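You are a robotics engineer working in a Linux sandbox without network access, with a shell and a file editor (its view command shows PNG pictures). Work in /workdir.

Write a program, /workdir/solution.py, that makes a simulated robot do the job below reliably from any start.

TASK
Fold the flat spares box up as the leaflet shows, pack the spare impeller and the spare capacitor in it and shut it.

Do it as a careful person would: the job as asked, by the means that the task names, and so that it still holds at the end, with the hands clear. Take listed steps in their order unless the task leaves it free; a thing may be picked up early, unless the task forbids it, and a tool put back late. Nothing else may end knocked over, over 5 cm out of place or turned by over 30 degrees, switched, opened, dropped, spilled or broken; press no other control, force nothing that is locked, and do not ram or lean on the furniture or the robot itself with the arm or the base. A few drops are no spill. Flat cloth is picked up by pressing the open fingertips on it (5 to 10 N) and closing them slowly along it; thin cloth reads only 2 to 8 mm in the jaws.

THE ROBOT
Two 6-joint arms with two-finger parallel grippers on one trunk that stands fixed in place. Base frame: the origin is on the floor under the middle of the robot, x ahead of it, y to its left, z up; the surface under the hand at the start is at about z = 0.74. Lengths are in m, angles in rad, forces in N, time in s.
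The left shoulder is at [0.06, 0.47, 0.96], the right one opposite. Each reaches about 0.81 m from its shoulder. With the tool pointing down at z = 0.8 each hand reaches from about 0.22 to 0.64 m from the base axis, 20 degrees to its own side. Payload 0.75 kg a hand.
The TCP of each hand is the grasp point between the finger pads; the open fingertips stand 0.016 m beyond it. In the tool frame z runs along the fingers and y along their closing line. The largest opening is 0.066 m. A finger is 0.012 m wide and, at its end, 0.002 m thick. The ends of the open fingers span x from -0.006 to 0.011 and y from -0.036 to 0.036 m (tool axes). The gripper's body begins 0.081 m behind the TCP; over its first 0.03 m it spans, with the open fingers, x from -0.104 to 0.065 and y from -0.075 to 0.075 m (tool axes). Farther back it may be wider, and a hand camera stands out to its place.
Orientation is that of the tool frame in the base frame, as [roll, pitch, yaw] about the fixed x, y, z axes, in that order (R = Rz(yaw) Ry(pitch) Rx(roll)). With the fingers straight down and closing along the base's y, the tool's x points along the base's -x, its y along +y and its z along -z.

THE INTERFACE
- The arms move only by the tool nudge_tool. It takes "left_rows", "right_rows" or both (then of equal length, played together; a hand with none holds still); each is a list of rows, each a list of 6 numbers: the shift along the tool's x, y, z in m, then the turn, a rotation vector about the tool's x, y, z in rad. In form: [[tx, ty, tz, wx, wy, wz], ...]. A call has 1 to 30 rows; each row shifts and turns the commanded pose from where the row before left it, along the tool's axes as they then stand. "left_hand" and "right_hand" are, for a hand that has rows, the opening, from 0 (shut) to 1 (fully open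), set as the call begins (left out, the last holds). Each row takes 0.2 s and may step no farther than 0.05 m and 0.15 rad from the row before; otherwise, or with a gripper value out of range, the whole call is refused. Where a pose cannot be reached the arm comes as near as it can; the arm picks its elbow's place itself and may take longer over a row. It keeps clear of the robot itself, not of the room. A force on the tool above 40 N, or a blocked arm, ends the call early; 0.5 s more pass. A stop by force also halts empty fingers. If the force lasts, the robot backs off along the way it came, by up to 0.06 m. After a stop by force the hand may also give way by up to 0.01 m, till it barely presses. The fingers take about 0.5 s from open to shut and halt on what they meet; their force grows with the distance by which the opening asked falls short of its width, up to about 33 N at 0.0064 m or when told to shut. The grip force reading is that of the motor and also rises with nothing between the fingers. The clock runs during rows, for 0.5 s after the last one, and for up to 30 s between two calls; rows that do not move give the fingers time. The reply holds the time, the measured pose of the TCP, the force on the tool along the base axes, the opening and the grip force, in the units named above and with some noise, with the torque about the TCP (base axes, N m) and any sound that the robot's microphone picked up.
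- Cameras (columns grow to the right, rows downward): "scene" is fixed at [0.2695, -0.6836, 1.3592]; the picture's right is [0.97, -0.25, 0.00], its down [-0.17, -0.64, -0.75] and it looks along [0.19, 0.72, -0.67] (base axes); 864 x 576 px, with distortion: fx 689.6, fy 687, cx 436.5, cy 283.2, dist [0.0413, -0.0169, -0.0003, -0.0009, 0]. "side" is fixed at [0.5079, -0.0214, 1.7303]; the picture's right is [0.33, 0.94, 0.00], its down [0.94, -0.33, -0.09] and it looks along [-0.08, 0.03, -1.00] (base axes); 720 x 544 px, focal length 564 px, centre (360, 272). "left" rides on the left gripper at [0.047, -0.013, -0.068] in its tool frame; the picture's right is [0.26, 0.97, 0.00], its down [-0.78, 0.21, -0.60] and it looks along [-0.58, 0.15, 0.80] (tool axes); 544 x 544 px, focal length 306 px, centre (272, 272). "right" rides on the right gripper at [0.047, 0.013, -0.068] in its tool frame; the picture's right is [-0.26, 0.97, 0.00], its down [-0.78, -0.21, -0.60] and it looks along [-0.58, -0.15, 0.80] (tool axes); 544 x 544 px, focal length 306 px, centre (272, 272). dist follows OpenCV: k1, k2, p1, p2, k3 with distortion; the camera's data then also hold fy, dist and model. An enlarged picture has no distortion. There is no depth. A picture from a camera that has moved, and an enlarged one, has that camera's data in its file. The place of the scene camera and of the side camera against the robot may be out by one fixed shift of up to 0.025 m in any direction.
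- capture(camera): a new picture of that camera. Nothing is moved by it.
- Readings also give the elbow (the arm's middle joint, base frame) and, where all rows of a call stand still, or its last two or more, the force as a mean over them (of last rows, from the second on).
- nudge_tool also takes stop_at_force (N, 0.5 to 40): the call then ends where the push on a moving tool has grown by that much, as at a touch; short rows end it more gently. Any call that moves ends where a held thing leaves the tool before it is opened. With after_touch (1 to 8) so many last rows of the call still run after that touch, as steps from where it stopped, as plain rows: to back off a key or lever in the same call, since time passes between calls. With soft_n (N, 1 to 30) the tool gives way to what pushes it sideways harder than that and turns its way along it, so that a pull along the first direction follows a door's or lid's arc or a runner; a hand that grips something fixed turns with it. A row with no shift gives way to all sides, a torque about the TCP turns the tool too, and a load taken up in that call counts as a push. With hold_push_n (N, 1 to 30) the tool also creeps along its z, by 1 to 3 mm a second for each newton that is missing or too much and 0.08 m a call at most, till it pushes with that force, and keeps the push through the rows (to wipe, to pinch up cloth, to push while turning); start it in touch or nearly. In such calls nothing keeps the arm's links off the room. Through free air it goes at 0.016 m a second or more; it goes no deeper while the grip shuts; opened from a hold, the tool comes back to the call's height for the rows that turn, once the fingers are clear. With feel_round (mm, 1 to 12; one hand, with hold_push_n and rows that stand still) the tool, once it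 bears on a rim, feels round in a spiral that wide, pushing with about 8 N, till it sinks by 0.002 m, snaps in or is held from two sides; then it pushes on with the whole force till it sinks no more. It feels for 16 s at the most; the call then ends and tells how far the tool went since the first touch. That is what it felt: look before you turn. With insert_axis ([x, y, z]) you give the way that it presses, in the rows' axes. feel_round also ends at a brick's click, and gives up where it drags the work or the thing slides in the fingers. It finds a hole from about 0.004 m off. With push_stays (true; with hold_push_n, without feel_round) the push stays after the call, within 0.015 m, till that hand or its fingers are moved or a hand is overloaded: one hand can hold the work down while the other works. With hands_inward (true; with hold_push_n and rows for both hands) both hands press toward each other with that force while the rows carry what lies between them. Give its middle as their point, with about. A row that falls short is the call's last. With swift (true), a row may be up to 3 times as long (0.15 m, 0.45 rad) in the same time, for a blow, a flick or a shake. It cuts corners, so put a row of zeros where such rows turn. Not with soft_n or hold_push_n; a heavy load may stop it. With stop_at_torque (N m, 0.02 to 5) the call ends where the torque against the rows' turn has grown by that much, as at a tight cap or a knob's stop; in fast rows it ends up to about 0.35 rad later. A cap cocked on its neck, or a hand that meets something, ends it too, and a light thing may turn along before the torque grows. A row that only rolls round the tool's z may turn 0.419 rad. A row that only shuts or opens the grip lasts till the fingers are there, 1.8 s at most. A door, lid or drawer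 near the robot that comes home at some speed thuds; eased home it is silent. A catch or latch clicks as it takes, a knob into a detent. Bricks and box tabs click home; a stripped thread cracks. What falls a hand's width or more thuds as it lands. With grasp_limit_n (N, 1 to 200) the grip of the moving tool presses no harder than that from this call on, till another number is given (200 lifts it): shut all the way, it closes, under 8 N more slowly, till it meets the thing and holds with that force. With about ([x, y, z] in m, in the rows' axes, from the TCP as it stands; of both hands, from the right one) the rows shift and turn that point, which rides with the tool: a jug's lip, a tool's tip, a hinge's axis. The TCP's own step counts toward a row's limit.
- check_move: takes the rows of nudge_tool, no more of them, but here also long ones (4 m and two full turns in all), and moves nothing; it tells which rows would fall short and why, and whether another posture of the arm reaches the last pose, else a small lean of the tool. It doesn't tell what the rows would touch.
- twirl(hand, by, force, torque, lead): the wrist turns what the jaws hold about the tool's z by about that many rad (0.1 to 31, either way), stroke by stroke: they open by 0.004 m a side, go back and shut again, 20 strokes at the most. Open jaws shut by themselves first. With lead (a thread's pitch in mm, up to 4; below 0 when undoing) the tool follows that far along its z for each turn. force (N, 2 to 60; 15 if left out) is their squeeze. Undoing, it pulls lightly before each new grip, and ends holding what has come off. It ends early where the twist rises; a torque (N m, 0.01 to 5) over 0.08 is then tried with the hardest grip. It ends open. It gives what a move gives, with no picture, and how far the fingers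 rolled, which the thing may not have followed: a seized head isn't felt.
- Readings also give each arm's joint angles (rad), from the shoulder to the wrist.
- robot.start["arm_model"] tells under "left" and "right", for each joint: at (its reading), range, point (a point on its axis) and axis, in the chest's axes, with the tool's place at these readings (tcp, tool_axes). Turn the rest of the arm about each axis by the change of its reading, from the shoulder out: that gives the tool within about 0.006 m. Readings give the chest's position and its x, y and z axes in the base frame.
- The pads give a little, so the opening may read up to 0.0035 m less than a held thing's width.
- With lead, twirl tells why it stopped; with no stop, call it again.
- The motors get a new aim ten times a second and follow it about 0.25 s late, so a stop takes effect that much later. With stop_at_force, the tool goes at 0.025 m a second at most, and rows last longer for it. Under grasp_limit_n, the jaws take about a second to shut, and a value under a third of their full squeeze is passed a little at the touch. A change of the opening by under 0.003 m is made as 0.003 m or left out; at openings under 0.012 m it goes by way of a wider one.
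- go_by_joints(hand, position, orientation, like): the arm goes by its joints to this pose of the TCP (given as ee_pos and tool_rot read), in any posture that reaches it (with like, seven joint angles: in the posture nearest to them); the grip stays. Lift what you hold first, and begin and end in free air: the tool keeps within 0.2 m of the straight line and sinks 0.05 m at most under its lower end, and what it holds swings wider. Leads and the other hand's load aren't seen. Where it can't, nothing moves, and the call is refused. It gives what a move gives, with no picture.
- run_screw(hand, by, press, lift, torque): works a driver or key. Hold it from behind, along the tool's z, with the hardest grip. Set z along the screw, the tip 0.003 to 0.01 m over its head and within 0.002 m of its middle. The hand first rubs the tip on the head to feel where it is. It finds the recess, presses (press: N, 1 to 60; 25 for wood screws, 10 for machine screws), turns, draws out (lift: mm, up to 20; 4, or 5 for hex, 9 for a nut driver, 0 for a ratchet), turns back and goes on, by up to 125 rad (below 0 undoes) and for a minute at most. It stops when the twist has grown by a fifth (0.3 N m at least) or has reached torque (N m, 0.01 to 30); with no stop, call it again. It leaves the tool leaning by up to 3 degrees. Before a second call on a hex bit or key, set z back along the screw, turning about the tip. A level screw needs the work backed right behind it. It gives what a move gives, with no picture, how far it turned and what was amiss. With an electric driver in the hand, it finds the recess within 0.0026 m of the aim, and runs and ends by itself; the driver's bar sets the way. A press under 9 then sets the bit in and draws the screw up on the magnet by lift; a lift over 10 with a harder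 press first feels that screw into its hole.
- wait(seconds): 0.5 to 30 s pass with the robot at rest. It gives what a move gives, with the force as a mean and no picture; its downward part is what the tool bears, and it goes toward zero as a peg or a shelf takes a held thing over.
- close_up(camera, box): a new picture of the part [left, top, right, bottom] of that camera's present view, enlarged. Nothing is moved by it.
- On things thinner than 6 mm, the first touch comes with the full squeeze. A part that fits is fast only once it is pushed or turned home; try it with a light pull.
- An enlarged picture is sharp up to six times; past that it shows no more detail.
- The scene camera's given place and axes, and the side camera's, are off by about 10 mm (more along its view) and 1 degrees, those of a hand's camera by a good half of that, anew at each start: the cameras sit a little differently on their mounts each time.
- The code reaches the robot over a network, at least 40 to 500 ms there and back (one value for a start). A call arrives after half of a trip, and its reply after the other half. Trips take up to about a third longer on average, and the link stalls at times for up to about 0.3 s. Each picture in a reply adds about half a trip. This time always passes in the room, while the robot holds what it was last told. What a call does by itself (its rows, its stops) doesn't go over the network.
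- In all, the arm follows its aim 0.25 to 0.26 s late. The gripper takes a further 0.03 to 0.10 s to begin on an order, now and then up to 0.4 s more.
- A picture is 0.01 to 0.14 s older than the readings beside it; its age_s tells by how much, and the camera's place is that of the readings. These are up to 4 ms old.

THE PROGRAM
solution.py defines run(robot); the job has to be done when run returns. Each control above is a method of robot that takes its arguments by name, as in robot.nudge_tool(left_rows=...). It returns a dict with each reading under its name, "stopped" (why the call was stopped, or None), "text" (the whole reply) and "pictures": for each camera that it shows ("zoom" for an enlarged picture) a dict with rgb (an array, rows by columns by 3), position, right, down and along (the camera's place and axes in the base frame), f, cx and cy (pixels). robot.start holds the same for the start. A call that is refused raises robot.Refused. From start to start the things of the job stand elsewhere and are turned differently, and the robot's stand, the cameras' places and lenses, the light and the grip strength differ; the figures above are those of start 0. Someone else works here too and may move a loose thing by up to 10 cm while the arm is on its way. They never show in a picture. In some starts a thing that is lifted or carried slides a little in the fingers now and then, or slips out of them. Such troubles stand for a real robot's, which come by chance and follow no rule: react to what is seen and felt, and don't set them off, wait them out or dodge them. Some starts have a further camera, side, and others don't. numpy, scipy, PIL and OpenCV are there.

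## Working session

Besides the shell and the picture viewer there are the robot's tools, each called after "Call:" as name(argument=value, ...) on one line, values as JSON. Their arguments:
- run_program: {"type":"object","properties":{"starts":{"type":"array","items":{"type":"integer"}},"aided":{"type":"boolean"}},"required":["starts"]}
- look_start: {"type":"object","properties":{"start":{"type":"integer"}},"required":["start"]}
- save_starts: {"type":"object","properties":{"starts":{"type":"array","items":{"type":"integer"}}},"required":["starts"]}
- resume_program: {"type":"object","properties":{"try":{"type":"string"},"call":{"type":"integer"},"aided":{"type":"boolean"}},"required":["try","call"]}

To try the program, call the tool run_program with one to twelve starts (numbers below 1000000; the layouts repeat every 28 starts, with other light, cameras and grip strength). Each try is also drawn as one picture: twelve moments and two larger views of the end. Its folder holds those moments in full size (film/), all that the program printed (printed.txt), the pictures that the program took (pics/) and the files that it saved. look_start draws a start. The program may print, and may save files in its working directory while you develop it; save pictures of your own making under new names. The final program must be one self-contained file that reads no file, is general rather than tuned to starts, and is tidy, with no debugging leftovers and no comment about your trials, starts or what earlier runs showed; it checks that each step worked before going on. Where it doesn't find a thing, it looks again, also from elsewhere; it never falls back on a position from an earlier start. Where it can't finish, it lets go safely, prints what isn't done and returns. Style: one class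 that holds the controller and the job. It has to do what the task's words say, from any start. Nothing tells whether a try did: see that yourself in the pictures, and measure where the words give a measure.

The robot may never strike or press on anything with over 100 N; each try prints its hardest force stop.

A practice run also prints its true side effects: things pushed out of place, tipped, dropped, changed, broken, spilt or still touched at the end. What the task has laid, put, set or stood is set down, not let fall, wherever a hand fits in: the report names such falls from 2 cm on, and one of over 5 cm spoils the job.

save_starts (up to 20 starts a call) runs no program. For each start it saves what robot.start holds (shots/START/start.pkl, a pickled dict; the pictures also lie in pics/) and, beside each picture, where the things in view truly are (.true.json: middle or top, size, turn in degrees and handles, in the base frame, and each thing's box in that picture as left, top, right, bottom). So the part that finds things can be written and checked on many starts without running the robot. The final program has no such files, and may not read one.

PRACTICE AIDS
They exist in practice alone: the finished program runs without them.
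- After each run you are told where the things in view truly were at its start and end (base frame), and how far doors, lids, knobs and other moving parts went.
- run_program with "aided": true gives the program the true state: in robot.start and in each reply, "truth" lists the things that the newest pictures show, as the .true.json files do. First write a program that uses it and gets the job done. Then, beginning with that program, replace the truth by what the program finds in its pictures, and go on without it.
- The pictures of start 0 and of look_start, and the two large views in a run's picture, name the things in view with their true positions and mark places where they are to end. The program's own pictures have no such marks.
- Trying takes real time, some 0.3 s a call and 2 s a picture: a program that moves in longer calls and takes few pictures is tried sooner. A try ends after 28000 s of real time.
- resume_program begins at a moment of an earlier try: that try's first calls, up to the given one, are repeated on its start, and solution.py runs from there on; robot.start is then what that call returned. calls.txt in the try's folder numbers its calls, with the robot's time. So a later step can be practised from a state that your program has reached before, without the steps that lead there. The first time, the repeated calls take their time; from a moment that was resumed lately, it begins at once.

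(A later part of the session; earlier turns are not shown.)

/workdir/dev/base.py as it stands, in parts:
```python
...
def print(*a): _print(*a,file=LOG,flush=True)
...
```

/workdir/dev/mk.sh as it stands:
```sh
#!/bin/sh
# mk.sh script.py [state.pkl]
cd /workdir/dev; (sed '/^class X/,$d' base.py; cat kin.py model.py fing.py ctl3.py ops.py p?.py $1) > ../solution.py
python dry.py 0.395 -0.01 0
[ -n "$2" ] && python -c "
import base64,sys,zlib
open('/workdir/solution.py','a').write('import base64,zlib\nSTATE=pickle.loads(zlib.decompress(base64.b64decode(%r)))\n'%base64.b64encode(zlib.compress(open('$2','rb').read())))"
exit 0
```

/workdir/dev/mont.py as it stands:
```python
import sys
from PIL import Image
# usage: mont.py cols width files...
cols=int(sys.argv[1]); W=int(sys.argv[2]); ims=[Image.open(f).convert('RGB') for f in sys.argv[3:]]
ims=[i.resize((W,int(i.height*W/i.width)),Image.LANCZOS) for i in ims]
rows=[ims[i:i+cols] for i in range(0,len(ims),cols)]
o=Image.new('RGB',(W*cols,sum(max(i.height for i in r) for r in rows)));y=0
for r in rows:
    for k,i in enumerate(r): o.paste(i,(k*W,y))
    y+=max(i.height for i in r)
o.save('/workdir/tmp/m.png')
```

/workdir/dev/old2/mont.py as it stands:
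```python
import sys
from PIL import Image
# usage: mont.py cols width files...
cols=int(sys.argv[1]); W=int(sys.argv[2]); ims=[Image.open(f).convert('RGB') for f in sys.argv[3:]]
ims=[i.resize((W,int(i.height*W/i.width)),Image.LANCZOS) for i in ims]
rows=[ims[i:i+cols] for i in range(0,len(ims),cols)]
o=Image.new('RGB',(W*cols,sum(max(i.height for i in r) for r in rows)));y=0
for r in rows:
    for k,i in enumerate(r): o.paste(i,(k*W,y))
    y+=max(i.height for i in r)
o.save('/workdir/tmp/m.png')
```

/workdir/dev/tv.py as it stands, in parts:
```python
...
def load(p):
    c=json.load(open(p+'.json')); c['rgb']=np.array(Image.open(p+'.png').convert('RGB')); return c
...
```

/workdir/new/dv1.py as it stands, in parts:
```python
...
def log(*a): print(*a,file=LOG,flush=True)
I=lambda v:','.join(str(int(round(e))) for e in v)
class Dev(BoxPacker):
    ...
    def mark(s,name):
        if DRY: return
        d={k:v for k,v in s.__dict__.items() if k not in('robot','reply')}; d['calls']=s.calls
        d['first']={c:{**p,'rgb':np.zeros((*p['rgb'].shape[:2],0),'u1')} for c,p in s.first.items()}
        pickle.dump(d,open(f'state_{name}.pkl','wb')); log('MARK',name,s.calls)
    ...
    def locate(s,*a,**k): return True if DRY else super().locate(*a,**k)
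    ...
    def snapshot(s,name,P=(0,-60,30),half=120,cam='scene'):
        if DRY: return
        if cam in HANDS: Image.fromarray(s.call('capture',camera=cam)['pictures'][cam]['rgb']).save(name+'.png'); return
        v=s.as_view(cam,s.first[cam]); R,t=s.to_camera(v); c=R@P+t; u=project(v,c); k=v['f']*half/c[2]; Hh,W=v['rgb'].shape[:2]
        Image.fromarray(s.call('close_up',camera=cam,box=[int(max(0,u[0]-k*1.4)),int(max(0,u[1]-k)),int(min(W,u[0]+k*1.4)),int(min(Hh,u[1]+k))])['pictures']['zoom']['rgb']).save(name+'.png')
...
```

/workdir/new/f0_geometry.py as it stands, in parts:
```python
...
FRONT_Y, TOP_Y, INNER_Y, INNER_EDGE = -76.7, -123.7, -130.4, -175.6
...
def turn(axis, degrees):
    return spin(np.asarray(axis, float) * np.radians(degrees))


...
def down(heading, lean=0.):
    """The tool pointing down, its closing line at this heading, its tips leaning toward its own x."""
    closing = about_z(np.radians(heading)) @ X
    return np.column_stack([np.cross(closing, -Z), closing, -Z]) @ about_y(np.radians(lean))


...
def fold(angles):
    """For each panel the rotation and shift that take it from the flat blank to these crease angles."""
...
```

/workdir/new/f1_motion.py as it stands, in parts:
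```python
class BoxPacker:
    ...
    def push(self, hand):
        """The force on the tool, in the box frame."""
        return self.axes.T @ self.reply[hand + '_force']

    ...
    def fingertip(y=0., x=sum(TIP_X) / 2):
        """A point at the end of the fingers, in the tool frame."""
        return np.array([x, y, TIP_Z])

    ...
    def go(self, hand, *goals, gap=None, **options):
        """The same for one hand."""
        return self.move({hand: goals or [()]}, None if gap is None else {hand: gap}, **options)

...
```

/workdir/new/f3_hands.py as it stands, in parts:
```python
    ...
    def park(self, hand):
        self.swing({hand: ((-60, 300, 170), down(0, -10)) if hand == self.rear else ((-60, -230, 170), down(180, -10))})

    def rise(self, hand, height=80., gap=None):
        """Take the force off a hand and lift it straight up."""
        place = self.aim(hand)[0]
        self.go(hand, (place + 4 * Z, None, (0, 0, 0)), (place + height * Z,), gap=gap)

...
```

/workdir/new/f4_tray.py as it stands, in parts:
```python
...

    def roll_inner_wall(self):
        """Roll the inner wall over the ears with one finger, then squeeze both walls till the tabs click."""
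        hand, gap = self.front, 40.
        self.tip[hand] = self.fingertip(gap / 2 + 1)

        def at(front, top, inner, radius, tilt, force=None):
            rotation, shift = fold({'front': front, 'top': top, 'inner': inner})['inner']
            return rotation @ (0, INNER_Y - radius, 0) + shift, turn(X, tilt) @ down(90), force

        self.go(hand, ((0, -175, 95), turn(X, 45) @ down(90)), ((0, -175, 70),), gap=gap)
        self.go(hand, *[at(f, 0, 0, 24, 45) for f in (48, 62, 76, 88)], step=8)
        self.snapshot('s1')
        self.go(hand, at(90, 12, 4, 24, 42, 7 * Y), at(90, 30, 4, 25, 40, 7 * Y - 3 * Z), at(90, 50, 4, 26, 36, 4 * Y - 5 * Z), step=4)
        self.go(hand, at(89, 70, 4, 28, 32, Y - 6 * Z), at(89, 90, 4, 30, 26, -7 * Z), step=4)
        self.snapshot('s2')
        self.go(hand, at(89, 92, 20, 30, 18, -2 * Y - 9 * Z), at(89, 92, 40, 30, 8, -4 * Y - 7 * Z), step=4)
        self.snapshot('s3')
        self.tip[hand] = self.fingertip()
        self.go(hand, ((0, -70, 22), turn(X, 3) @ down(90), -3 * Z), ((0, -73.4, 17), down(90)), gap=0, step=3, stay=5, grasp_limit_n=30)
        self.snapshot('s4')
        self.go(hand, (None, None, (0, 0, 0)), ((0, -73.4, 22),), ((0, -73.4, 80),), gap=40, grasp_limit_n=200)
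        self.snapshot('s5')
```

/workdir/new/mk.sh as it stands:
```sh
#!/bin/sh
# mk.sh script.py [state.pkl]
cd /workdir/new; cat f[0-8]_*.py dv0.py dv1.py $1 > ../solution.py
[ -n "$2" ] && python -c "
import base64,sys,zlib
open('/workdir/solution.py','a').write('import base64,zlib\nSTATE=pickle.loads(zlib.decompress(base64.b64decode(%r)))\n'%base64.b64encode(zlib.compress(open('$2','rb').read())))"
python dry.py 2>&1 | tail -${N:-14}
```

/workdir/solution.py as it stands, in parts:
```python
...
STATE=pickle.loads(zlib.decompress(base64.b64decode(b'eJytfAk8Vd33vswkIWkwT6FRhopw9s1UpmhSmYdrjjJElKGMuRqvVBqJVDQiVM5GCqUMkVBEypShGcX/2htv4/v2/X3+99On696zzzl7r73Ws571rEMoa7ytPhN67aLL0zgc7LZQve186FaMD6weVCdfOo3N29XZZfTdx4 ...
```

```bash
cd /workdir/new; cat f2_sight.py
```

```text
    # ------------------------------------------------------------------ seeing

    def camera(self, view):
        """The true place and axes (right, down, along) of the camera that took a view."""
        errors, (place, axes) = self.rig[RIG[view['camera']]], view['mount']
        place, axes = place + errors[-3:], spin(errors[-6:-3]) @ axes
        if view['camera'] in HANDS:
            tool, rotation = forward(view['camera'], view['joints'] + errors[:6])
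            place, axes = tool + rotation @ place, rotation @ axes
        return place + view['slack'][3:], spin(view['slack'][:3]) @ axes

    def to_camera(self, view):
        """The rotation and shift from the box frame to the camera's."""
        place, axes = self.camera(view)
        return axes.T @ self.axes, axes.T @ (self.origin - place)

    def as_view(self, camera, picture):
        """A picture with its camera's given mount, on the tool or in the room."""
        u, _, v = np.linalg.svd(np.column_stack([picture['right'], picture['down'], picture['along']]))
        view = dict(picture, camera=camera, slack=np.zeros(6), mount=(np.array(picture['position']) * 1000, u @ v))
        if camera in HANDS:
            place, rotation = self.reading(camera)
            view.update(joints=self.read_joints(camera), mount=(rotation.T @ (view['mount'][0] - place), rotation.T @ u @ v))
        return view

    def view(self, camera, whole=False):
        """A new view; a fixed camera zooms in on the box. What is too dark to judge, as the robot, is masked."""
        if camera in HANDS or whole:
            picture = self.call('capture', camera=camera)['pictures'][camera]
        else:
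            first = self.as_view(camera, self.robot.start['pictures'][camera])
            rotation, shift = self.to_camera(first)
            pixels = project(first, np.vstack(slabs(self.angles)) @ rotation.T + shift)
            margin, size = 40 * first['f'] / shift[2], first['rgb'].shape[1::-1]
            window = np.r_[np.clip(pixels.min(0) - margin, 0, np.subtract(size, 40)), np.clip(pixels.max(0) + margin, 40, size)]
            picture = self.call('close_up', camera=camera, box=window.astype(int).tolist())['pictures']['zoom']
        return self.with_maps(self.as_view(camera, picture))

    def with_maps(self, view):
        rgb = cv2.GaussianBlur(view['rgb'].astype('f4'), (0, 0), .8)
        view['light'], view['warmth'] = rgb.mean(2), np.log((rgb[..., 0] + 8) / (rgb[..., 2] + 8))
        inside = self.box_mask(view) > 0
        inside |= inside.sum() < 500
        card = view['warmth'] > np.percentile(view['warmth'][inside], 85) - CARD_STEP / 2
        lit = card | (view['light'] > .45 * np.percentile(view['light'][card & inside], 60))
        lit = cv2.morphologyEx(lit.astype('f4'), cv2.MORPH_CLOSE, np.ones((13, 13), 'u1'))
        view['usable'] = cv2.erode(lit, np.ones((5, 5), 'u1'), borderValue=0)
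        return view

    def box_mask(self, view):
        rotation, shift = self.to_camera(view)
        return silhouette(view, [corners @ rotation.T + shift for corners in slabs(self.angles)])

    def outline(self, view):
        """The edge samples that should show against the bench: index, pixel, outward normal, pixels per mm."""
        rotation, shift = self.to_camera(view)
        points, directions = edges(self.angles)
        points, directions = points @ rotation.T + shift, directions @ rotation.T
        mask, pixels, normals = self.box_mask(view), project(view, points), across(view, points, directions)
        contrast = sample(mask, pixels - 1.3 * normals) - sample(mask, pixels + 1.3 * normals)
        normals *= np.sign(contrast)[:, None]
        scale = view['f'] / np.maximum(points[:, 2], 25)
        seen = (np.abs(contrast) > .55) & (points[:, 2] > 25) & (sample(1 - mask, pixels + normals * 2) > .5)
        seen &= np.abs((directions * points).sum(1)) < .95 * np.linalg.norm(points, axis=1)
        for distance in (3, 6):
            seen &= sample(mask, pixels + normals * scale[:, None] * distance) < .5
        lower_is_outer = ((pixels[::2] - pixels[1::2]) * (normals[::2] + normals[1::2])).sum(1) > 0
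        both = seen[::2] & seen[1::2]
        seen[::2] &= ~both | lower_is_outer
        seen[1::2] &= ~both | ~lower_is_outer
        index = np.flatnonzero(seen)
        return index, pixels[index], normals[index], scale[index]

    @staticmethod
    def contrast(view, inner, outer):
        """How well pairs of pixels look like card and bench, from -0.3 for no step to 0.7."""
        step = np.clip((sample(view['warmth'], inner) - sample(view['warmth'], outer)) / CARD_STEP, 0, 1)
        return (step - .3) * sample(view['usable'], inner) * sample(view['usable'], outer)

    def search(self, views, reach, sweep, pitch):
        """Slide the box up to reach and turn it up to sweep, to where its outline fits the views best."""
        steps = np.arange(-(reach // pitch), reach // pitch + 1) * pitch
        shifts = np.stack(np.meshgrid(steps, steps, [0.]), -1).reshape(-1, 1, 3)
        yaws = np.linspace(-sweep, sweep, 2 * int(2.6 * sweep / pitch) + 1)
        middle, scores = edges(self.angles)[0].mean(0) * (X + Y), np.zeros((len(yaws), len(shifts)))
        for view in views:
            index, _, normals, _ = (part[::2 if pitch < 6 else 3] for part in self.outline(view))
            rotation, shift = self.to_camera(view)
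            points = edges(self.angles)[0][index] - middle
            outward = np.c_[normals, 0 * index] @ rotation * max(.8 * pitch, 2.)
            places = ((middle + shifts) @ rotation.T + shift).astype('f4')
            for k, yaw in enumerate(yaws):
                inner, outer = (project(view, ((points + side * outward) @ (rotation @ turn(Z, yaw)).T).astype('f4') + places)
                                for side in (-1, 1))
                scores[k] += self.contrast(view, inner, outer).sum(1)
        scores -= (shifts[:, 0] ** 2).sum(1) / reach ** 2 + (yaws[:, None] / sweep) ** 2
        k, j = np.unravel_index(scores.argmax(), scores.shape)
        self.origin = self.origin + self.axes @ (middle + shifts[j, 0] - turn(Z, yaws[k]) @ middle)
        self.axes = self.axes @ turn(Z, yaws[k])

    def search_angle(self, views, name, spread):
        """Set one crease to the angle, near the expected one, at which the outline fits best."""
        expected, scores = self.angles.get(name, 0.), {}
        for change in np.linspace(-2.5 * spread, 2.5 * spread, 2 * int(2.5 * spread / 3) + 1):
            self.angles[name] = expected + change
            scores[expected + change] = -(change / spread) ** 2
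            for view in views:
                _, pixels, normals, scale = self.outline(view)
                step = normals * scale[:, None] * 1.5
                scores[expected + change] += self.contrast(view, pixels - step, pixels + step).sum()
        self.angles[name] = max(scores, key=scores.get)

    def match(self, view, width):
        """The outline's samples that have an edge of card near by: index, that edge's pixel, normal."""
        index, pixels, normals, _ = self.outline(view)
        usable = sample(view['usable'], pixels[:, None] + np.linspace(-width - 1, width + 1, 7)[:, None] * normals[:, None])
        usable = usable.min(1, initial=1) > .5
        targets, fall = falling_edges(view['warmth'], pixels, normals, width)
        found = usable & (fall > .16 * CARD_STEP)
        view['tested'] = usable.sum()
        return index[found], targets[found], normals[found]

    def camera_motions(self, view):
        """How the view's camera turns and shifts with each error of the rig."""
        motions, (place, axes) = np.zeros((36, 6)), self.camera(view)
        for k in range(36)[RIG[view['camera']]]:
            self.rig[k] += 1e-5
            moved, turned = self.camera(view)
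            self.rig[k] -= 1e-5
            motions[k] = np.r_[unspin(turned @ axes.T), moved - place] / 1e-5
        return motions

    def fit(self, views, spread, creases=None, slack=(.003, .7), widths=(10, 6, 4, 2.5), learn=False):
        """Fit the box's pose and the given creases, and with learn the rig too, to the edges in the views.

        spread holds the expected errors of tilt, yaw (rad), place and height; creases those of their angles;
        slack those of each single view. Returns the standard errors of the pose and of the creases.
        """
        creases = creases or {}
        origin, axes, angles, rig = self.origin, self.axes, dict(self.angles), self.rig.copy()
        first_rig = 6 + len(creases)
        first_slack = first_rig + 36
        prior = np.diag(np.r_[np.repeat(spread, [2, 1, 2, 1]), list(creases.values()), np.full(36, 1e-9),
                              np.tile(np.repeat(slack, 3), len(views))] ** -2.)
        if learn:
            prior[first_rig:first_slack, first_rig:first_slack] = self.rig_weight
        change = np.r_[np.zeros(first_slack), np.ravel([view['slack'] for view in views])]
        for width in widths:
            matches = [self.match(view, width) for view in views]
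            for _ in range(2):
                weight, pull = prior.copy(), prior @ change
                points = edges(self.angles)[0]
                bends = [(edges({**self.angles, name: self.angles.get(name, 0) + .01})[0] - points) / .01 for name in creases]
                for k, (view, (index, targets, normals)) in enumerate(zip(views, matches)):
                    place, camera_axes = self.camera(view)
                    levers = points[index] @ self.axes.T
                    rays = levers + self.origin - place
                    misses = [((project(view, (rays + step) @ camera_axes) - targets) * normals).sum(1)
                              for step in (0, .01 * X, .01 * Y, .01 * Z)]
                    miss, slope = misses[0], (np.array(misses[1:]) - misses[0]).T / .01
                    rows = np.zeros((len(index), len(change)))
                    rows[:, :6] = np.c_[np.cross(levers, slope), slope]
                    for j, bend in enumerate(bends):
                        rows[:, 6 + j] = (bend[index] @ self.axes.T * slope).sum(1)
                    by_camera = -np.c_[np.cross(rays, slope), slope]
                    rows[:, first_slack + 6 * k:][:, :6] = by_camera
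                    if learn:
                        rows[:, first_rig:first_slack] = by_camera @ self.camera_motions(view).T
                    trust = 1 / (1 + (4 * miss / width) ** 2) / (width / 2) ** 2
                    weight += rows.T @ (rows * trust[:, None])
                    pull += rows.T @ (trust * miss)
                    view['fitted'] = (np.abs(miss) < 1.5).sum()
                change -= np.linalg.solve(weight, pull)
                self.axes, self.origin = spin(change[:3]) @ axes, origin + change[3:6]
                self.angles.update({name: angles.get(name, 0) + bend for name, bend in zip(creases, change[6:])})
                self.rig = rig + change[first_rig:first_slack]
                for view, own in zip(views, change[first_slack:].reshape(-1, 6)):
                    view['slack'] = own.copy()
        errors = np.linalg.inv(weight)
        if learn:
            self.rig_weight = np.linalg.inv(errors[first_rig:first_slack, first_rig:first_slack])
        return np.sqrt(np.diag(errors))[:first_rig]

    def fit_mount(self, view):
        """The turn and shift of a hand's camera on its mount, from how it sees the open fingers."""
        shade = -np.log(view['light'] + 25)
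        points, directions, inside = finger_edges(self.gap(view['camera']))
        place, axes = view['mount']
        normals = across(view, (points - place) @ axes, directions @ axes)
        normals *= np.sign(((project(view, (points - place) @ axes) - project(view, (inside - place) @ axes)) * normals).sum(1))[:, None]

        def pixels(error):
            return project(view, (points - place - error[3:]) @ spin(error[:3]) @ axes)

        steps = np.arange(-18., 18.1)
        shifts = np.stack(np.meshgrid(steps, steps, steps[::2]), -1).reshape(-1, 1, 3) @ axes.T
        tried, soft = project(view, (points - place - shifts) @ axes), cv2.GaussianBlur(shade, (0, 0), 1.3)
        shown = sample(np.ones_like(shade), tried + 6) * sample(np.ones_like(shade), tried - 6)
        scores = (np.clip(sample(soft, tried - 3 * normals) - sample(soft, tried + 3 * normals), -.2, .5) * shown).sum(1)
        error, prior = np.r_[0, 0, 0, shifts[scores.argmax(), 0]], np.diag(np.repeat([.006, 6.], 3) ** -2.)
        for width in (10, 6, 4, 3):
            targets, fall = falling_edges(shade, pixels(error), normals, width)
            found = (fall > .12) & (sample(np.ones_like(shade), targets + width + 2) * sample(np.ones_like(shade), targets - width - 2) > .9)
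            for _ in range(3):
                misses = [((pixels(error + step) - targets) * normals).sum(1)[found] for step in (np.zeros(6), *np.eye(6) * 1e-5)]
                rows, trust = (np.array(misses[1:]) - misses[0]).T / 1e-5, 1 / (1 + (4 * misses[0] / width) ** 2)
                error = error - np.linalg.solve(rows.T @ (rows * trust[:, None]) + prior, rows.T @ (trust * misses[0]) + prior @ error)
        return error

    def calibrate(self, views, reach):
        """Learn the rig's errors from views of the flat blank, after lining each view up by itself."""
        origin, axes = self.origin, self.axes
        for view in views:
            place, camera_axes = self.camera(view)
            self.search([view], reach, reach / 5, 3.)
            back = axes @ self.axes.T
            view['slack'] = np.r_[unspin(back), origin + back @ (place - self.origin) - place]
            self.origin, self.axes = origin, axes
            self.fit([view], (1e-6,) * 4, slack=(.05, 20.), widths=(14, 10, 7, 5, 3))
        good = [view for view in views if view['fitted'] > max(35, .7 * view['tested'])]
        if any(sum(view['camera'] == hand for view in good) < 3 for hand in HANDS):
            return False
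        self.fit(good, (1e-4, .2, 50., 2.), widths=(4, 4, 3, 2.5), learn=True)
        return self.fits(good) and max(np.linalg.norm(view['slack'][3:]) for view in good) < 3

    @staticmethod
    def fits(views):
        return sum(view['fitted'] for view in views) > max(50, .7 * sum(view['tested'] for view in views))

    def survey(self):
        """Views from all cameras, with the hands high over the bench."""
        self.swing_joints({hand: self.posture(*SURVEY) for hand in HANDS}, {hand: OPEN for hand in HANDS})
        return [self.view(camera, whole=True) for camera in self.cameras]

    def find_blank(self):
        """Find the flat blank, learn the rig's errors on it and see which hand stands at which end."""
        for hand in HANDS:
            self.restart(hand)
        for _ in range(3):
            self.rig, self.rig_weight = np.zeros(36), np.diag(RIG_SPREAD ** -2)
            self.origin, self.axes = np.array([420., -60., TABLE]), np.eye(3)
            views = self.survey()
            self.search(views, 220., 180., 12.)
            self.search(views, 18., 5., 3.)
            views = [view for view in views if view['camera'] in HANDS]
            for hand, other in (HANDS, HANDS[::-1]):
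                self.swing_joints({hand: self.posture(*SURVEY), other: self.posture(*ASIDE)})
                for pose in CALIBRATION:
                    self.swing_joints({hand: self.posture(*pose)})
                    views.append(self.view(hand))
                self.rig[RIG[hand]][6:] = np.median([self.fit_mount(view) for view in views[-5:]], 0)
                self.swing_joints({hand: self.posture(*ASIDE)})
            self.swing_joints({hand: self.posture(*ASIDE) for hand in HANDS})
            if self.calibrate(views + [self.view(camera) for camera in self.cameras if camera not in HANDS], 42.):
                break
        else:
            raise RuntimeError('the flat blank was not found')
        self.table = self.origin[2]
        if self.axes[1, 1] < 0:
            self.axes = self.axes @ np.diag([-1., 1., 1.])
            self.front, self.rear, self.handed = 'left', 'right', MIRROR

    def track(self, views, creases, reach):
        """Update the box's pose and the named creases from views, or leave all as it was if they do not fit."""
        before = self.origin, self.axes, dict(self.angles)
        if reach > 30:
            self.search(views, reach, 30., 10.)
        self.search(views, 16., 5., 2.5)
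        for name, spread in creases.items():
            if spread > 4:
                self.search_angle(views, name, spread)
        errors = self.fit(views, (.005, .03, 5., 1.), {name: min(spread, 5.) for name, spread in creases.items()})
        if not self.fits(views) or errors[2] > .008 or errors[3:5].max() > 1.3:
            self.origin, self.axes, self.angles = before
            return False
        self.origin[2] = self.table
        self.axes = spin(np.cross(self.axes[:, 2], Z)) @ self.axes
        return True

    def locate(self, creases=None, retreat=True):
        """Look for the box where it is expected, then farther off, then, if the hands may leave, from above.

        creases names the angles to be measured, each with its expected error.
        """
        creases = {**{name: 2. for name, angle in self.angles.items() if angle}, **(creases or {})}
        if self.track([self.view(camera) for camera in self.cameras], creases, 0):
            return True
        if self.track([self.view(camera, whole=True) for camera in self.cameras], creases, 120.):
            return True
        if not retreat:
            return False
        self.move({hand: [(self.aim(hand)[0] * (X + Y) + Z * max(130, self.aim(hand)[0][2]),)] for hand in HANDS})
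        views = self.survey()
        if self.track(views, creases, 0) or self.track(views, {name: 3 * spread for name, spread in creases.items()}, 120.):
            return False
        raise RuntimeError('the box is not where or as it should be')
```

```bash
cd /workdir; ls; ls runs 2>/dev/null | tail -5; cat dev/last.sh; d=$(dev/last.sh); echo $d; ls $d $d/film; cut -c1-210 $d/log.txt; cat start0/pics/000_scene.json | head -c 600
```

```text
dev
new
pics
runs
shots
solution.py
start0
tmp
050_start7
051_start5
052_start5
053_start5
054_start5
#!/bin/sh
ls -d /workdir/runs/* | tail -${1:-1} | head -1
/workdir/runs/054_start5
/workdir/runs/054_start5:
calls.txt
film
film.png
log.txt
pics
printed.txt
s1.png
s2.png
s3.png
solution.py

/workdir/runs/054_start5/film:
00_341s.png
01_341s.png
02_341s.png
03_360s.png
04_360s.png
05_360s.png
06_360s.png
07_360s.png
08_360s.png
09_373s.png
10_373s.png
11_373s.png
STOP stopped in row 2 (left hand): the force on the tool passed its limit at 40 N (the readings are from after the stop); the commanded pose is now the mea
run:3 r 0,-70,17 e0,0,0 F-2,-3,10 g19.8/33 | inner=67 top=94 front=89 ear+=90 ear-=90 @402,-30,741 1 0
run:5 r 0,-71,17 e0,2,0 F10,10,-5 g17.4/33 | inner=79 top=85 @402,-30,742 1 0
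run:5 r 0,-71,18 e0,2,1 F8,9,-4 g16.9/33 | inner=82 top=84
run:5 r 1,-71,18 e1,2,1 F8,7,-4 g16.3/33 | inner=84 top=82
run:5 r 1,-72,18 e1,2,1 F7,7,-4 g15.6/33 | inner=87 top=80
run:5 r 0,-72,18 e0,1,1 F5,5,-4 g15.0/33 | inner=90 top=78 @402,-30,742 1 1
run:5 r 1,-72,18 e1,1,1 F4,3,-4 g13.4/33 | inner=96 top=74
run:5 r 1,-75,19 e1,-1,2 F4,4,-6 g8.4/33 | inner=109 top=71 @403,-30,742 2 1
run:8 r 2,-75,17 e2,-2,4 F3,2,21 g8.4/33 |  @402,-30,741 2 0
run:9 r 2,-74,91 e2,0,1 F-1,-1,-5 g50.4/0 | inner=103 top=76
{"position": [0.2695, -0.6836, 1.3592], "right": [0.9672, -0.254, 0.0], "down": [-0.1693, -0.6447, -0.7455], "along": [0.1894, 0.721, -0.6665], "f": 689.6, "cx": 436.5, "cy": 283.2, "fy": 687.0, "dist": [0.0413, -0.0169, -0.0003, -0.0009, 0], "model": "radial", "age_s": 0.051}
```

View /workdir/start0/pics/000_scene.png

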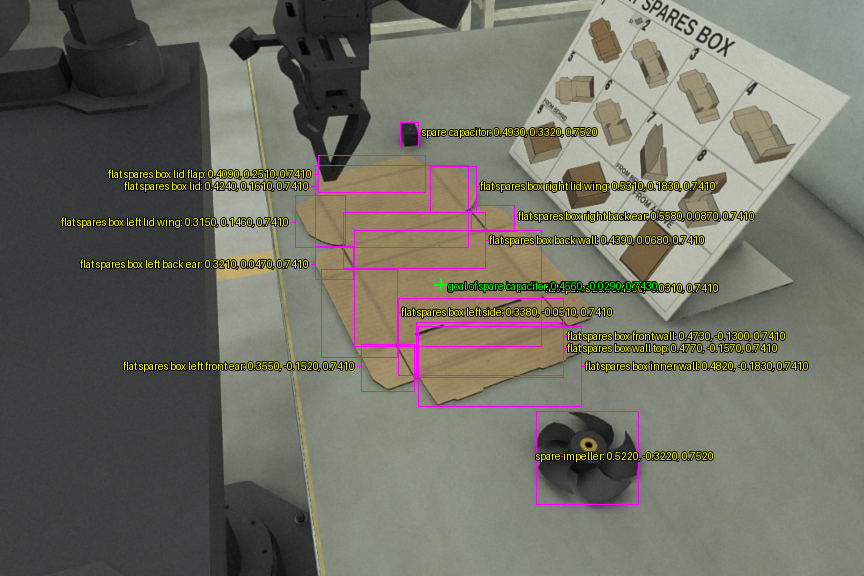

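```bash
cd /workdir; ls tmp | head -80; ls pics | head; grep -l leaf -r runs/*/solution.py | head -3; find . -name '*leaf*' | head
```

```text
a.py
c1.py
c2.py
c3.py
c4.py
cal.pkl
cal_fit.pkl
id.pkl
log.txt
m.png
m2.png
state_ears.pkl
state_front.pkl
state_inner.pkl
state_placed.pkl
state_sides.pkl
t1.py
t2.py
v1.py
v2.py
v3.py
runs/028_start5/solution.py
runs/029_start5/solution.py
runs/030_start5/solution.py
```

```bash
cd /workdir; python dev/mont.py 3 520 runs/054_start5/s1.png runs/054_start5/s2.png runs/054_start5/s3.png
```

```text
(no output)
```

View /workdir/tmp/m.png

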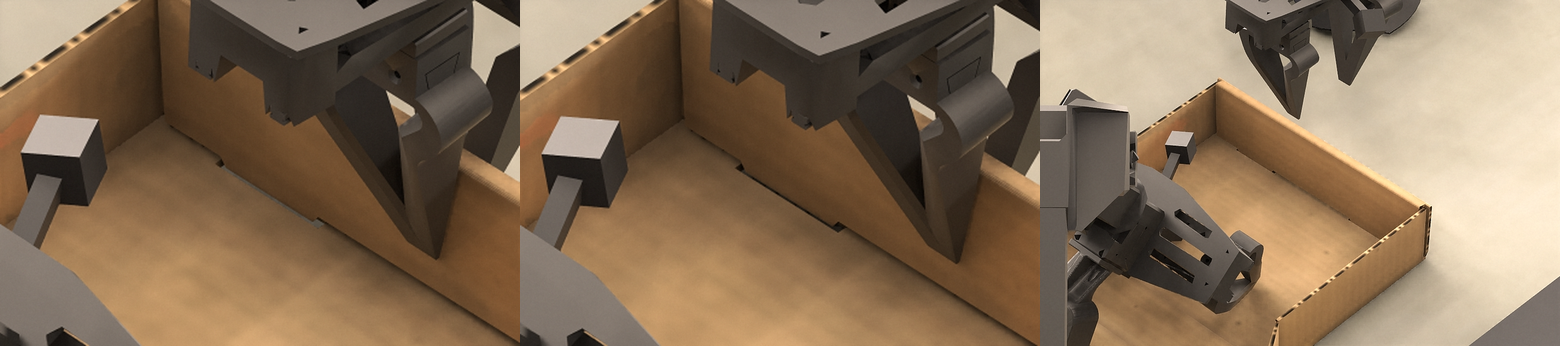

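```bash
cd /workdir; ls runs/001*/ runs/001*/pics runs/002*/ runs/002*/pics | head -70; python - <<'E'
import json
print(json.dumps(json.load(open('/workdir/shots/5/pics/000_scene.true.json')))[:3000])
E
```

```text
runs/002_start0/:
calls.txt
film
film.png
pics
printed.txt
solution.py
z0.png
z1.png
z2.png
z3.png
z4.png
z5.png
z6.png
z7.png
z8.png

runs/002_start0/pics:
000_left.json
000_left.png
000_right.json
000_right.png
000_scene.json
000_scene.png
000_side.json
000_side.png
001_zoom.json
001_zoom.png
002_zoom.json
002_zoom.png
003_zoom.json
003_zoom.png
004_zoom.json
004_zoom.png
005_zoom.json
005_zoom.png
006_zoom.json
006_zoom.png
007_zoom.json
007_zoom.png
008_zoom.json
008_zoom.png
011_zoom.json
011_zoom.png
013_left.json
013_left.png
{"time_s": 0.0, "things": [{"name": "flat spares box", "centre": [0.387, -0.017, 0.741], "size": [0.193, 0.153, 0.003], "yaw": -14.0, "tilt": 0, "foot_top_z": [0.74, 0.743], "box": [445, 278, 535, 355]}, {"name": "spare impeller", "centre": [0.534, -0.287, 0.752], "size": [0.098, 0.1, 0.025], "yaw": -124.0, "tilt": 0, "foot_top_z": [0.74, 0.765], "box": [496, 219, 536, 243]}, {"name": "flat spares box inside", "top": [0.387, -0.015, 0.743], "size": [0.166, 0.116], "yaw": -14.0}, {"name": "spare capacitor", "centre": [0.41, 0.456, 0.752], "size": [0.038, 0.024, 0.024], "yaw": 113.0, "tilt": 0, "foot_top_z": [0.74, 0.764], "box": [291, 411, 314, 437]}, {"name": "flat spares box inner wall", "centre": [0.349, -0.166, 0.741], "handles": [[0.345, -0.181, 0.741]], "moves": "turns", "axis": [-0.97, 0.25, 0.0], "pivot": [0.355, -0.143, 0.741], "now": 0.0, "shut_open": [90.0, 0.0], "box": [509, 265, 571, 320]}, {"name": "flat spares box wall top", "centre": [0.355, -0.14, 0.741], "moves": "turns", "axis": [-0.97, 0.25, 0.0], "pivot": [0.356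, -0.137, 0.741], "now": -0.0, "shut_open": [90.0, 0.0], "box": [507, 271, 555, 320]}, {"name": "flat spares box front wall", "centre": [0.362, -0.114, 0.741], "moves": "turns", "axis": [-0.97, 0.25, 0.0], "pivot": [0.368, -0.091, 0.741], "now": -0.0, "shut_open": [90.0, 0.0], "box": [490, 271, 554, 329]}, {"name": "flat spares box right front ear", "centre": [0.478, -0.146, 0.741], "handles": [[0.468, -0.167, 0.741]], "moves": "turns", "axis": [-0.97, 0.25, 0.0], "pivot": [0.486, -0.118, 0.741], "now": -0.0, "shut_open": [90.0, 0.0], "box": [478, 262, 508, 278]}, {"name": "flat spares box left front ear", "centre": [0.245, -0.087, 0.741], "handles": [[0.249, -0.111, 0.741]], "moves": "turns", "axis": [-0.97, 0.25, 0.0], "pivot": [0.252, -0.058, 0.741], "now": -0.0, "shut_open": [90.0, 0.0], "box": [535, 320, 565, 342]}, {"name": "flat spares box right side", "centre": [0.503, -0.047, 0.741], "moves": "turns", "axis": [-0.25, -0.97, 0.0], "pivot": [0.48, -0.041, 0.741], "now": 0.0, "shut_open": [90.0, 0.0], "box": [453, 268, 487, 292]}, {"name": "flat spares box left lid wing", "centre": [0.329, 0.202, 0.741], "handles": [[0.319, 0.216, 0.741]], "moves": "turns", "axis": [0.25, 0.97, 0.0], "pivot": [0.345, 0.195, 0.741], "now": 0.0, "shut_open": [90.0, 0.0], "box": [425, 362, 454, 391]}, {"name": "flat spares box left back ear", "centre": [0.295, 0.109, 0.741], "handles": [[0.309, 0.126, 0.741]], "moves": "turns", "axis": [0.97, -0.25, 0.0], "pivot": [0.288, 0.084, 0.741], "now": 0.0, "shut_open": [90.0, 0.0], "box": [455, 355, 488, 375]}, {"name": "flat spares box lid", "centre": [0.435, 0.172, 0.741], "moves": "turns", "axis": [0.97, -0.25, 0.0], "pivot": [0.417, 0.103, 0.741], "now": 0.0, "shut_open": [90.0, 0.0], "box": [356, 322, 454, 388]}, {"name": "flat spares box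 left side", "centre": [0.27, 0.012, 0.741], "moves": "turns", "axis": [0.25, 0.97, 0.0], "pivot": [0.293, 0.007, 0.741], "now": 0.0, "shut_open": [90.ls: cannot access 'runs/001*/': No such file or directory
ls: cannot access 'runs/001*/pics': No such file or directory
```

```bash
cd /workdir; python dev/mont.py 3 520 runs/002_start0/z0.png runs/002_start0/z1.png runs/002_start0/z2.png runs/002_start0/z3.png runs/002_start0/z4.png runs/002_start0/z5.png; cat runs/054_start5/printed.txt | cut -c1-400 | head -40
```

```text
(no output)
```

View /workdir/tmp/m.png

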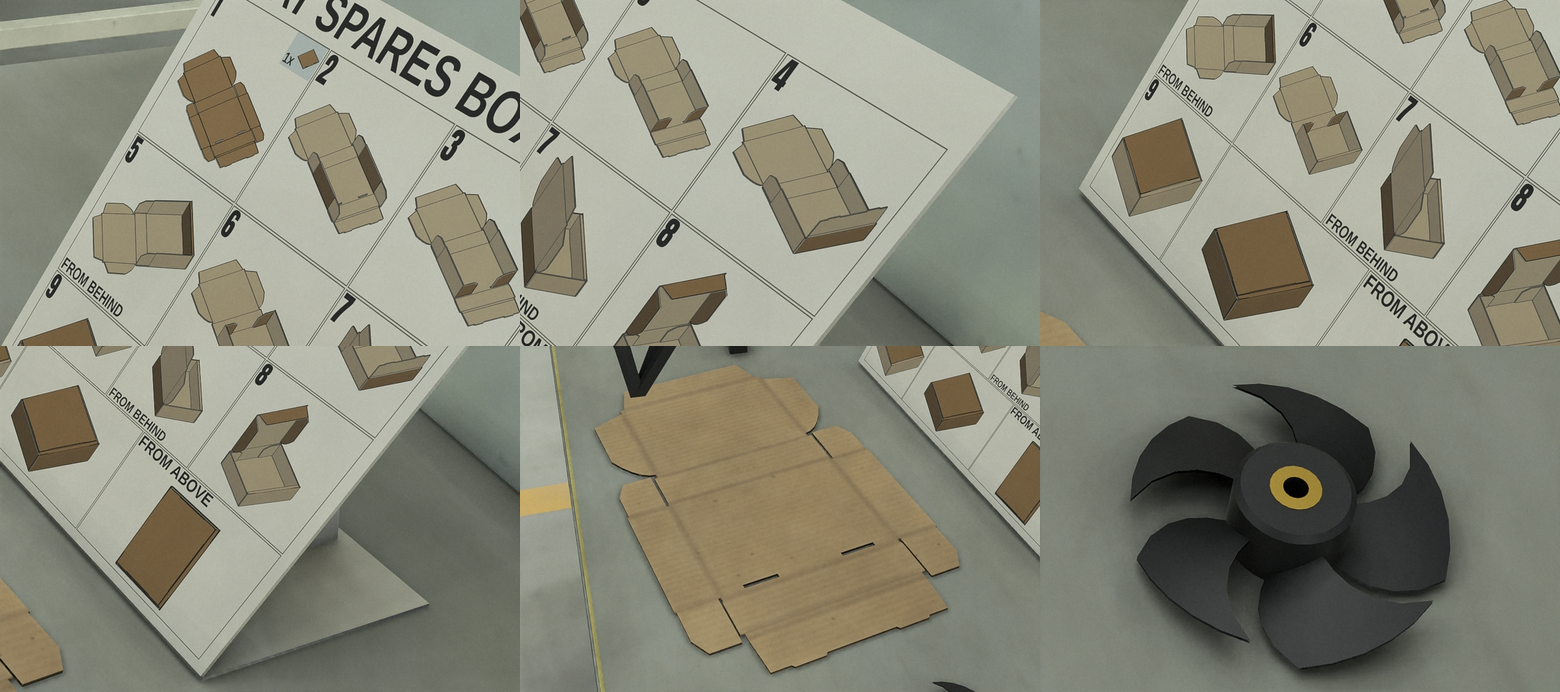

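```bash
cd /workdir/new; cut -c1-200 ../runs/053_start5/log.txt; python - <<'E'
import re
s=open('f4_tray.py').read()
i=s.index('    def roll_inner_wall')
s=s[:i]+'''    def roll_inner_wall(self):
        """Roll the inner wall over the ears with one finger, till both walls lie between the jaws."""
        hand, gap = self.front, 50.
        self.tip[hand] = self.fingertip(gap / 2 + 1)

        def at(front, top, inner, radius, tilt, force=None):
            rotation, shift = fold({'front': front, 'top': top, 'inner': inner})['inner']
            return rotation @ (0, INNER_Y - radius, 0) + shift, turn(X, tilt) @ down(90), force

        self.go(hand, ((0, -175, 95), turn(X, 45) @ down(90)), ((0, -175, 70),), gap=gap)
        self.go(hand, *[at(f, 0, 0, 24, 45) for f in (48, 62, 76, 88)], step=8)
        self.go(hand, at(90, 12, 4, 24, 42, 7 * Y), at(90, 30, 4, 25, 40, 7 * Y - 3 * Z), at(90, 50, 4, 26, 36, 4 * Y - 5 * Z),
                at(89, 70, 4, 30, 32, Y - 6 * Z), at(89, 90, 4, 34, 26, -6 * Z), step=4)
        self.go(hand, at(89, 92, 20, 36, 18, -2 * Y - 6 * Z), at(89, 92, 40, 37, 8, -4 * Y - 4 * Z),
                at(89, 92, 52, 39, 2, -4 * Y - 3 * Z), step=4)
'''
open('f4_tray.py','w').write(s)
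E
cat > x3.py <<'E'
def run(robot):
    s=Dev(robot,STATE); hand=s.front
    s.roll_inner_wall(); log('holder',I(s.push(s.rear)))
    s.rise(s.rear); s.park(s.rear); s.mark('over')
    s.tip[hand]=s.fingertip(); Zm=lambda n:s.snapshot(n,(50,-65,15),45)
    s.go(hand,((0,-64,8),down(90),(0,0,0)),step=3)
    Zm('s0')
    s.go(hand,((0,-69,8),),gap=0,step=3,stay=3)
    for k in range(12):
        if s.gap(hand)<9.5: break
        s.go(hand,((0,-77.6+s.gap(hand)/2,8),None,(0,0,2)),gap=0,stay=5)
    Zm('s1')
    s.go(hand,(None,None,(0,0,0)),((0,-73.4,12),),((0,-73.4,70),),gap=24)
    s.locate({'top':3.,'inner':3.},retreat=False) if 0 else 0
    s.mark('latched')
    s.go(hand,((0,-72.5,60),down(0)),gap=0,stay=2)
    s.go(hand,((0,-72.5,51),None,-3*Z),step=3)
    for f in (8,14,20,26): s.go(hand,(None,None,-f*Z),stay=5)
    log(s.reply['text']); log(list(s.reply)); Zm('s2')
    s.go(hand,(None,None,(0,0,0)),((0,-73.4,90),),gap=50); Zm('s3')
E
./mk.sh x3.py ../runs/052_start5/state_raised.pkl
```

```text
run:4 r 0,-177,68 e0,-2,-2 F-5,-2,3 g49.7/0 | 
run:5 r 0,-83,77 e0,-2,-2 F-6,-6,3 g49.7/0 | top=2 front=86
run:6 r 0,-51,68 e0,0,-1 F-7,-8,6 g49.7/0 | inner=12 top=43 front=91 ear+=94 ear-=94
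run:7 r 0,-40,45 e0,-3,-3 F-8,-8,5 g49.7/0 | inner=10 top=90
run:8 r 1,-43,26 e1,-1,1 F-8,-5,6 g50.2/1 | inner=32 top=99
run:9 r 1,-47,19 e1,-1,1 F-6,-5,7 g50.2/1 | inner=45
MARK over 242
run:11 r 0,-70,17 e0,4,6 F6,9,-2 g20.0/32 | inner=65 top=95 front=89 ear+=90 ear-=90 @401,-30,741 1 0
run:12 r 0,-70,17 e0,3,6 F5,6,-4 g19.4/31 | inner=69 top=92
run:13 r 0,-70,17 e0,3,3 F8,10,-8 g18.9/29 | inner=71
run:13 r -1,-72,17 e-1,1,0 F5,7,-8 g18.0/25 | inner=78 top=86 @400,-31,741 1 0
run:14 r -1,-72,17 e-1,1,6 F1,1,25 g16.9/22 | inner=83 top=83
run:15 r -1,-73,89 e-1,0,-1 F-1,0,-5 g49.9/0 | inner=45 top=54 front=52 @400,-32,741 1 0
holder 0,0,22

['stopped', 'text', 'clock', 'pictures', 'left_ee_pos', 'left_tool_rot', 'left_force', 'left_finger_gap', 'left_finger_force', 'left_joint angles', 'right_ee_pos', 'right_tool_rot', 'right_force', 'right_finger_gap', 'right_finger_force', 'right_joint angles']
time 41
```

Call:
resume_program(try="052_start5", call=236, aided=true)

```text
start 5: the program ran to its end; ended at 382 s after 21 calls; force stops 0; side effects: none; picture: runs/055_start5/film.png
truly, at the start (base frame, m): flat spares box middle [0.387, -0.017, 0.741], turned -14.0 degrees; spare impeller middle [0.534, -0.287, 0.752], turned -124.0 degrees; flat spares box inside top [0.387, -0.015, 0.743], turned -14.0 degrees; spare capacitor middle [0.41, 0.456, 0.752], turned 113.0 degrees; flat spares box inner wall middle [0.349, -0.166, 0.741], turned to 0.0 degrees (shut 90.0, open 0.0); flat spares box wall top middle [0.355, -0.14, 0.741], turned to -0.0 degrees (shut 90.0, open 0.0); flat spares box front wall middle [0.362, -0.114, 0.741], turned to -0.0 degrees (shut 90.0, open 0.0); flat spares box right front ear middle [0.478, -0.146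, 0.741], turned to -0.0 degrees (shut 90.0, open 0.0); flat spares box left front ear middle [0.245, -0.087, 0.741], turned to -0.0 degrees (shut 90.0, open 0.0); flat spares box right side middle [0.503, -0.047, 0.741], turned to 0.0 degrees (shut 90.0, open 0.0); flat spares box left lid wing middle [0.329, 0.202, 0.741], turned to 0.0 degrees (shut 90.0, open 0.0); flat spares box left back ear middle [0.295, 0.109, 0.741], turned to 0.0 degrees (shut 90.0, open 0.0); flat spares box lid middle [0.435, 0.172, 0.741], turned to 0.0 degrees (shut 90.0, open 0.0); flat spares box left side middle [0.27, 0.012, 0.741], turned to 0.0 degrees (shut 90.0, open 0.0); flat spares box back wall middle [0.411, 0.08, 0.741], turned to -0.0 degrees (shut 90.0, open 0.0); flat spares box lid flap middle [0.457, 0.26, 0.741], turned to 0.0 degrees (shut 90.0, open 0.0)
truly, at the end (base frame, m): flat spares box middle [0.495, -0.034, 0.742], turned -56.0 degrees; spare impeller middle [0.534, -0.287, 0.752], turned -124.0 degrees; flat spares box inside top [0.496, -0.033, 0.743], turned -56.0 degrees; spare capacitor middle [0.41, 0.456, 0.752], turned 113.0 degrees; flat spares box inner wall middle [0.387, -0.107, 0.783], turned to 23.4 degrees (shut 90.0, open 0.0); flat spares box wall top middle [0.393, -0.104, 0.757], turned to 39.6 degrees (shut 90.0, open 0.0); flat spares box front wall middle [0.413, -0.09, 0.748], turned to 15.8 degrees (shut 90.0, open 0.0); flat spares box right front ear middle [0.472, -0.131, 0.765], turned to 89.1 degrees (shut 90.0, open 0.0); flat spares box left front ear middle [0.397, -0.02, 0.764], turned to 89.2 degrees (shut 90.0, open 0.0); flat spares box right side middle [0.549, -0.113, 0.765], turned to 90.7 degrees (shut 90.0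, open 0.0); flat spares box left side middle [0.441, 0.045, 0.765], turned to 91.6 degrees (shut 90.0, open 0.0); flat spares box back wall middle [0.578, 0.023, 0.742], turned to -0.0 degrees (shut 90.0, open 0.0); flat spares box right back ear middle [0.636, -0.074, 0.765], turned to -39.4 degrees (shut 90.0, open 0.0); flat spares box left back ear middle [0.512, 0.111, 0.765], turned to -31.8 degrees (shut 90.0, open 0.0); flat spares box lid middle [0.656, 0.076, 0.742], turned to 0.0 degrees (shut 90.0, open 0.0); flat spares box left lid wing middle [0.597, 0.169, 0.742], turned to 0.3 degrees (shut 90.0, open 0.0)
truly, parts that move: flat spares box inner wall turns from 90 (shut) to 0 (open) degrees: 0 at the start, 0 to 45.1 on the way, 23.4 at the end; flat spares box wall top turns from 90 (shut) to 0 (open) degrees: -0 at the start, -0 to 98.6 on the way, 39.6 at the end; flat spares box front wall turns from 90 (shut) to 0 (open) degrees: -0 at the start, -0 to 90.8 on the way, 15.8 at the end; flat spares box right front ear turns from 90 (shut) to 0 (open) degrees: -0 at the start, -0 to 95.7 on the way, 89.1 at the end; flat spares box left front ear turns from 90 (shut) to 0 (open) degrees: -0 at the start, -0 to 95.9 on the way, 89.2 at the end; flat spares box right side turns from 90 (shut) to 0 (open) degrees: 0 at the start, 0 to 90.8 on the way, 90.7 at the end; flat spares box left lid wing turns from 90 (shut) to 0 (open) degrees: 0 at the start, 0 to 0.3 on the way, 0.3 at the end; flat spares box left back ear turns from 90 (shut) to 0 (open) degrees: 0 at the start, -31.9 to 0 on the way, -31.8 at the end
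```

```bash
cd /workdir; d=$(dev/last.sh); cut -c1-200 $d/log.txt | head -30; python dev/mont.py 4 400 $d/s0.png $d/s1.png $d/film/0[2-7]*
```

```text
roll_inner_:9 r -1,-176,67 e-1,-1,-3 F-7,-2,3 g49.7/0 | 
roll_inner_:10 r 0,-83,77 e0,-2,-2 F-6,-6,3 g49.7/0 | top=2 front=86
roll_inner_:11 r 0,-40,45 e0,-3,-3 F-8,-8,6 g49.7/0 | inner=10 top=88 front=91 ear+=96 ear-=96
roll_inner_:13 r 1,-47,19 e1,-1,1 F-8,-6,6 g50.2/1 | inner=45 top=99 ear+=93 ear-=93
holder -3,5,17
rise:3 l 0,29,82 e3,2,-1 F0,1,-4 g65.8/0 | 
MARK over 243
run:5 r -2,-65,6 e-2,-1,-2 F-9,-9,3 g49.9/0 | inner=24 top=58 front=55 ear+=89 ear-=89 @401,-17,741 1 0
run:7 r -1,-66,14 e-1,3,6 F8,10,-1 g2.6/33 | inner=10 top=10 front=83 @404,-16,742 0 0
run:12 r -1,-73,69 e-1,0,-1 F-1,-1,-5 g23.5/0 | inner=19 top=29 front=52 @405,-6,741 1 0
MARK latched 248
run:15 r -5,-68,62 e-5,4,2 F-4,0,3 g8.8/33 | top=32 front=37 @495,-33,742 -56 0
run:16 r -10,-71,47 e-10,2,-4 F-5,0,8 g9.0/33 | top=53 front=18 @495,-33,743 -56 1
run:17 r -12,-72,40 e-12,0,-11 F-8,-3,6 g9.0/33 | inner=26 top=56 front=10 back=-2 @495,-33,744 -56 2
run:17 r -13,-73,35 e-13,-1,-16 F-4,0,6 g9.0/33 | inner=29 top=58 front=5
run:17 r -13,-74,33 e-13,-1,-18 F-3,1,10 g9.2/33 | inner=31 front=2
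run:17 r -13,-74,32 e-13,-1,-19 F-2,3,14 g9.2/33 | inner=33
clock: 380.1
left_ee_pos: [0.3307, 0.2783, 0.9243]
left_tool_rot: [-3.14, 0.166, 1.548]
left_force: [3.3, -2.3, -1.7]
left_mean force: [3.59, -2.6, -1.71]
left_torque: [-0.02, 0.03, 0.01]
left_finger_gap: 0.0658
left_finger_force: 0.1
left_joint angles: [0.529, -0.033, 0.0, 2.089, 0.171, 1.012, -1.15]
left_elbow: [0.1031, 0.4449, 1.262]
right_ee_pos: [0.3898, -0.1081, 0.7894]
right_tool_rot: [-3.086, 0.012, 1.627]
right_force: [-2.4, 2.6, 14.4]
```

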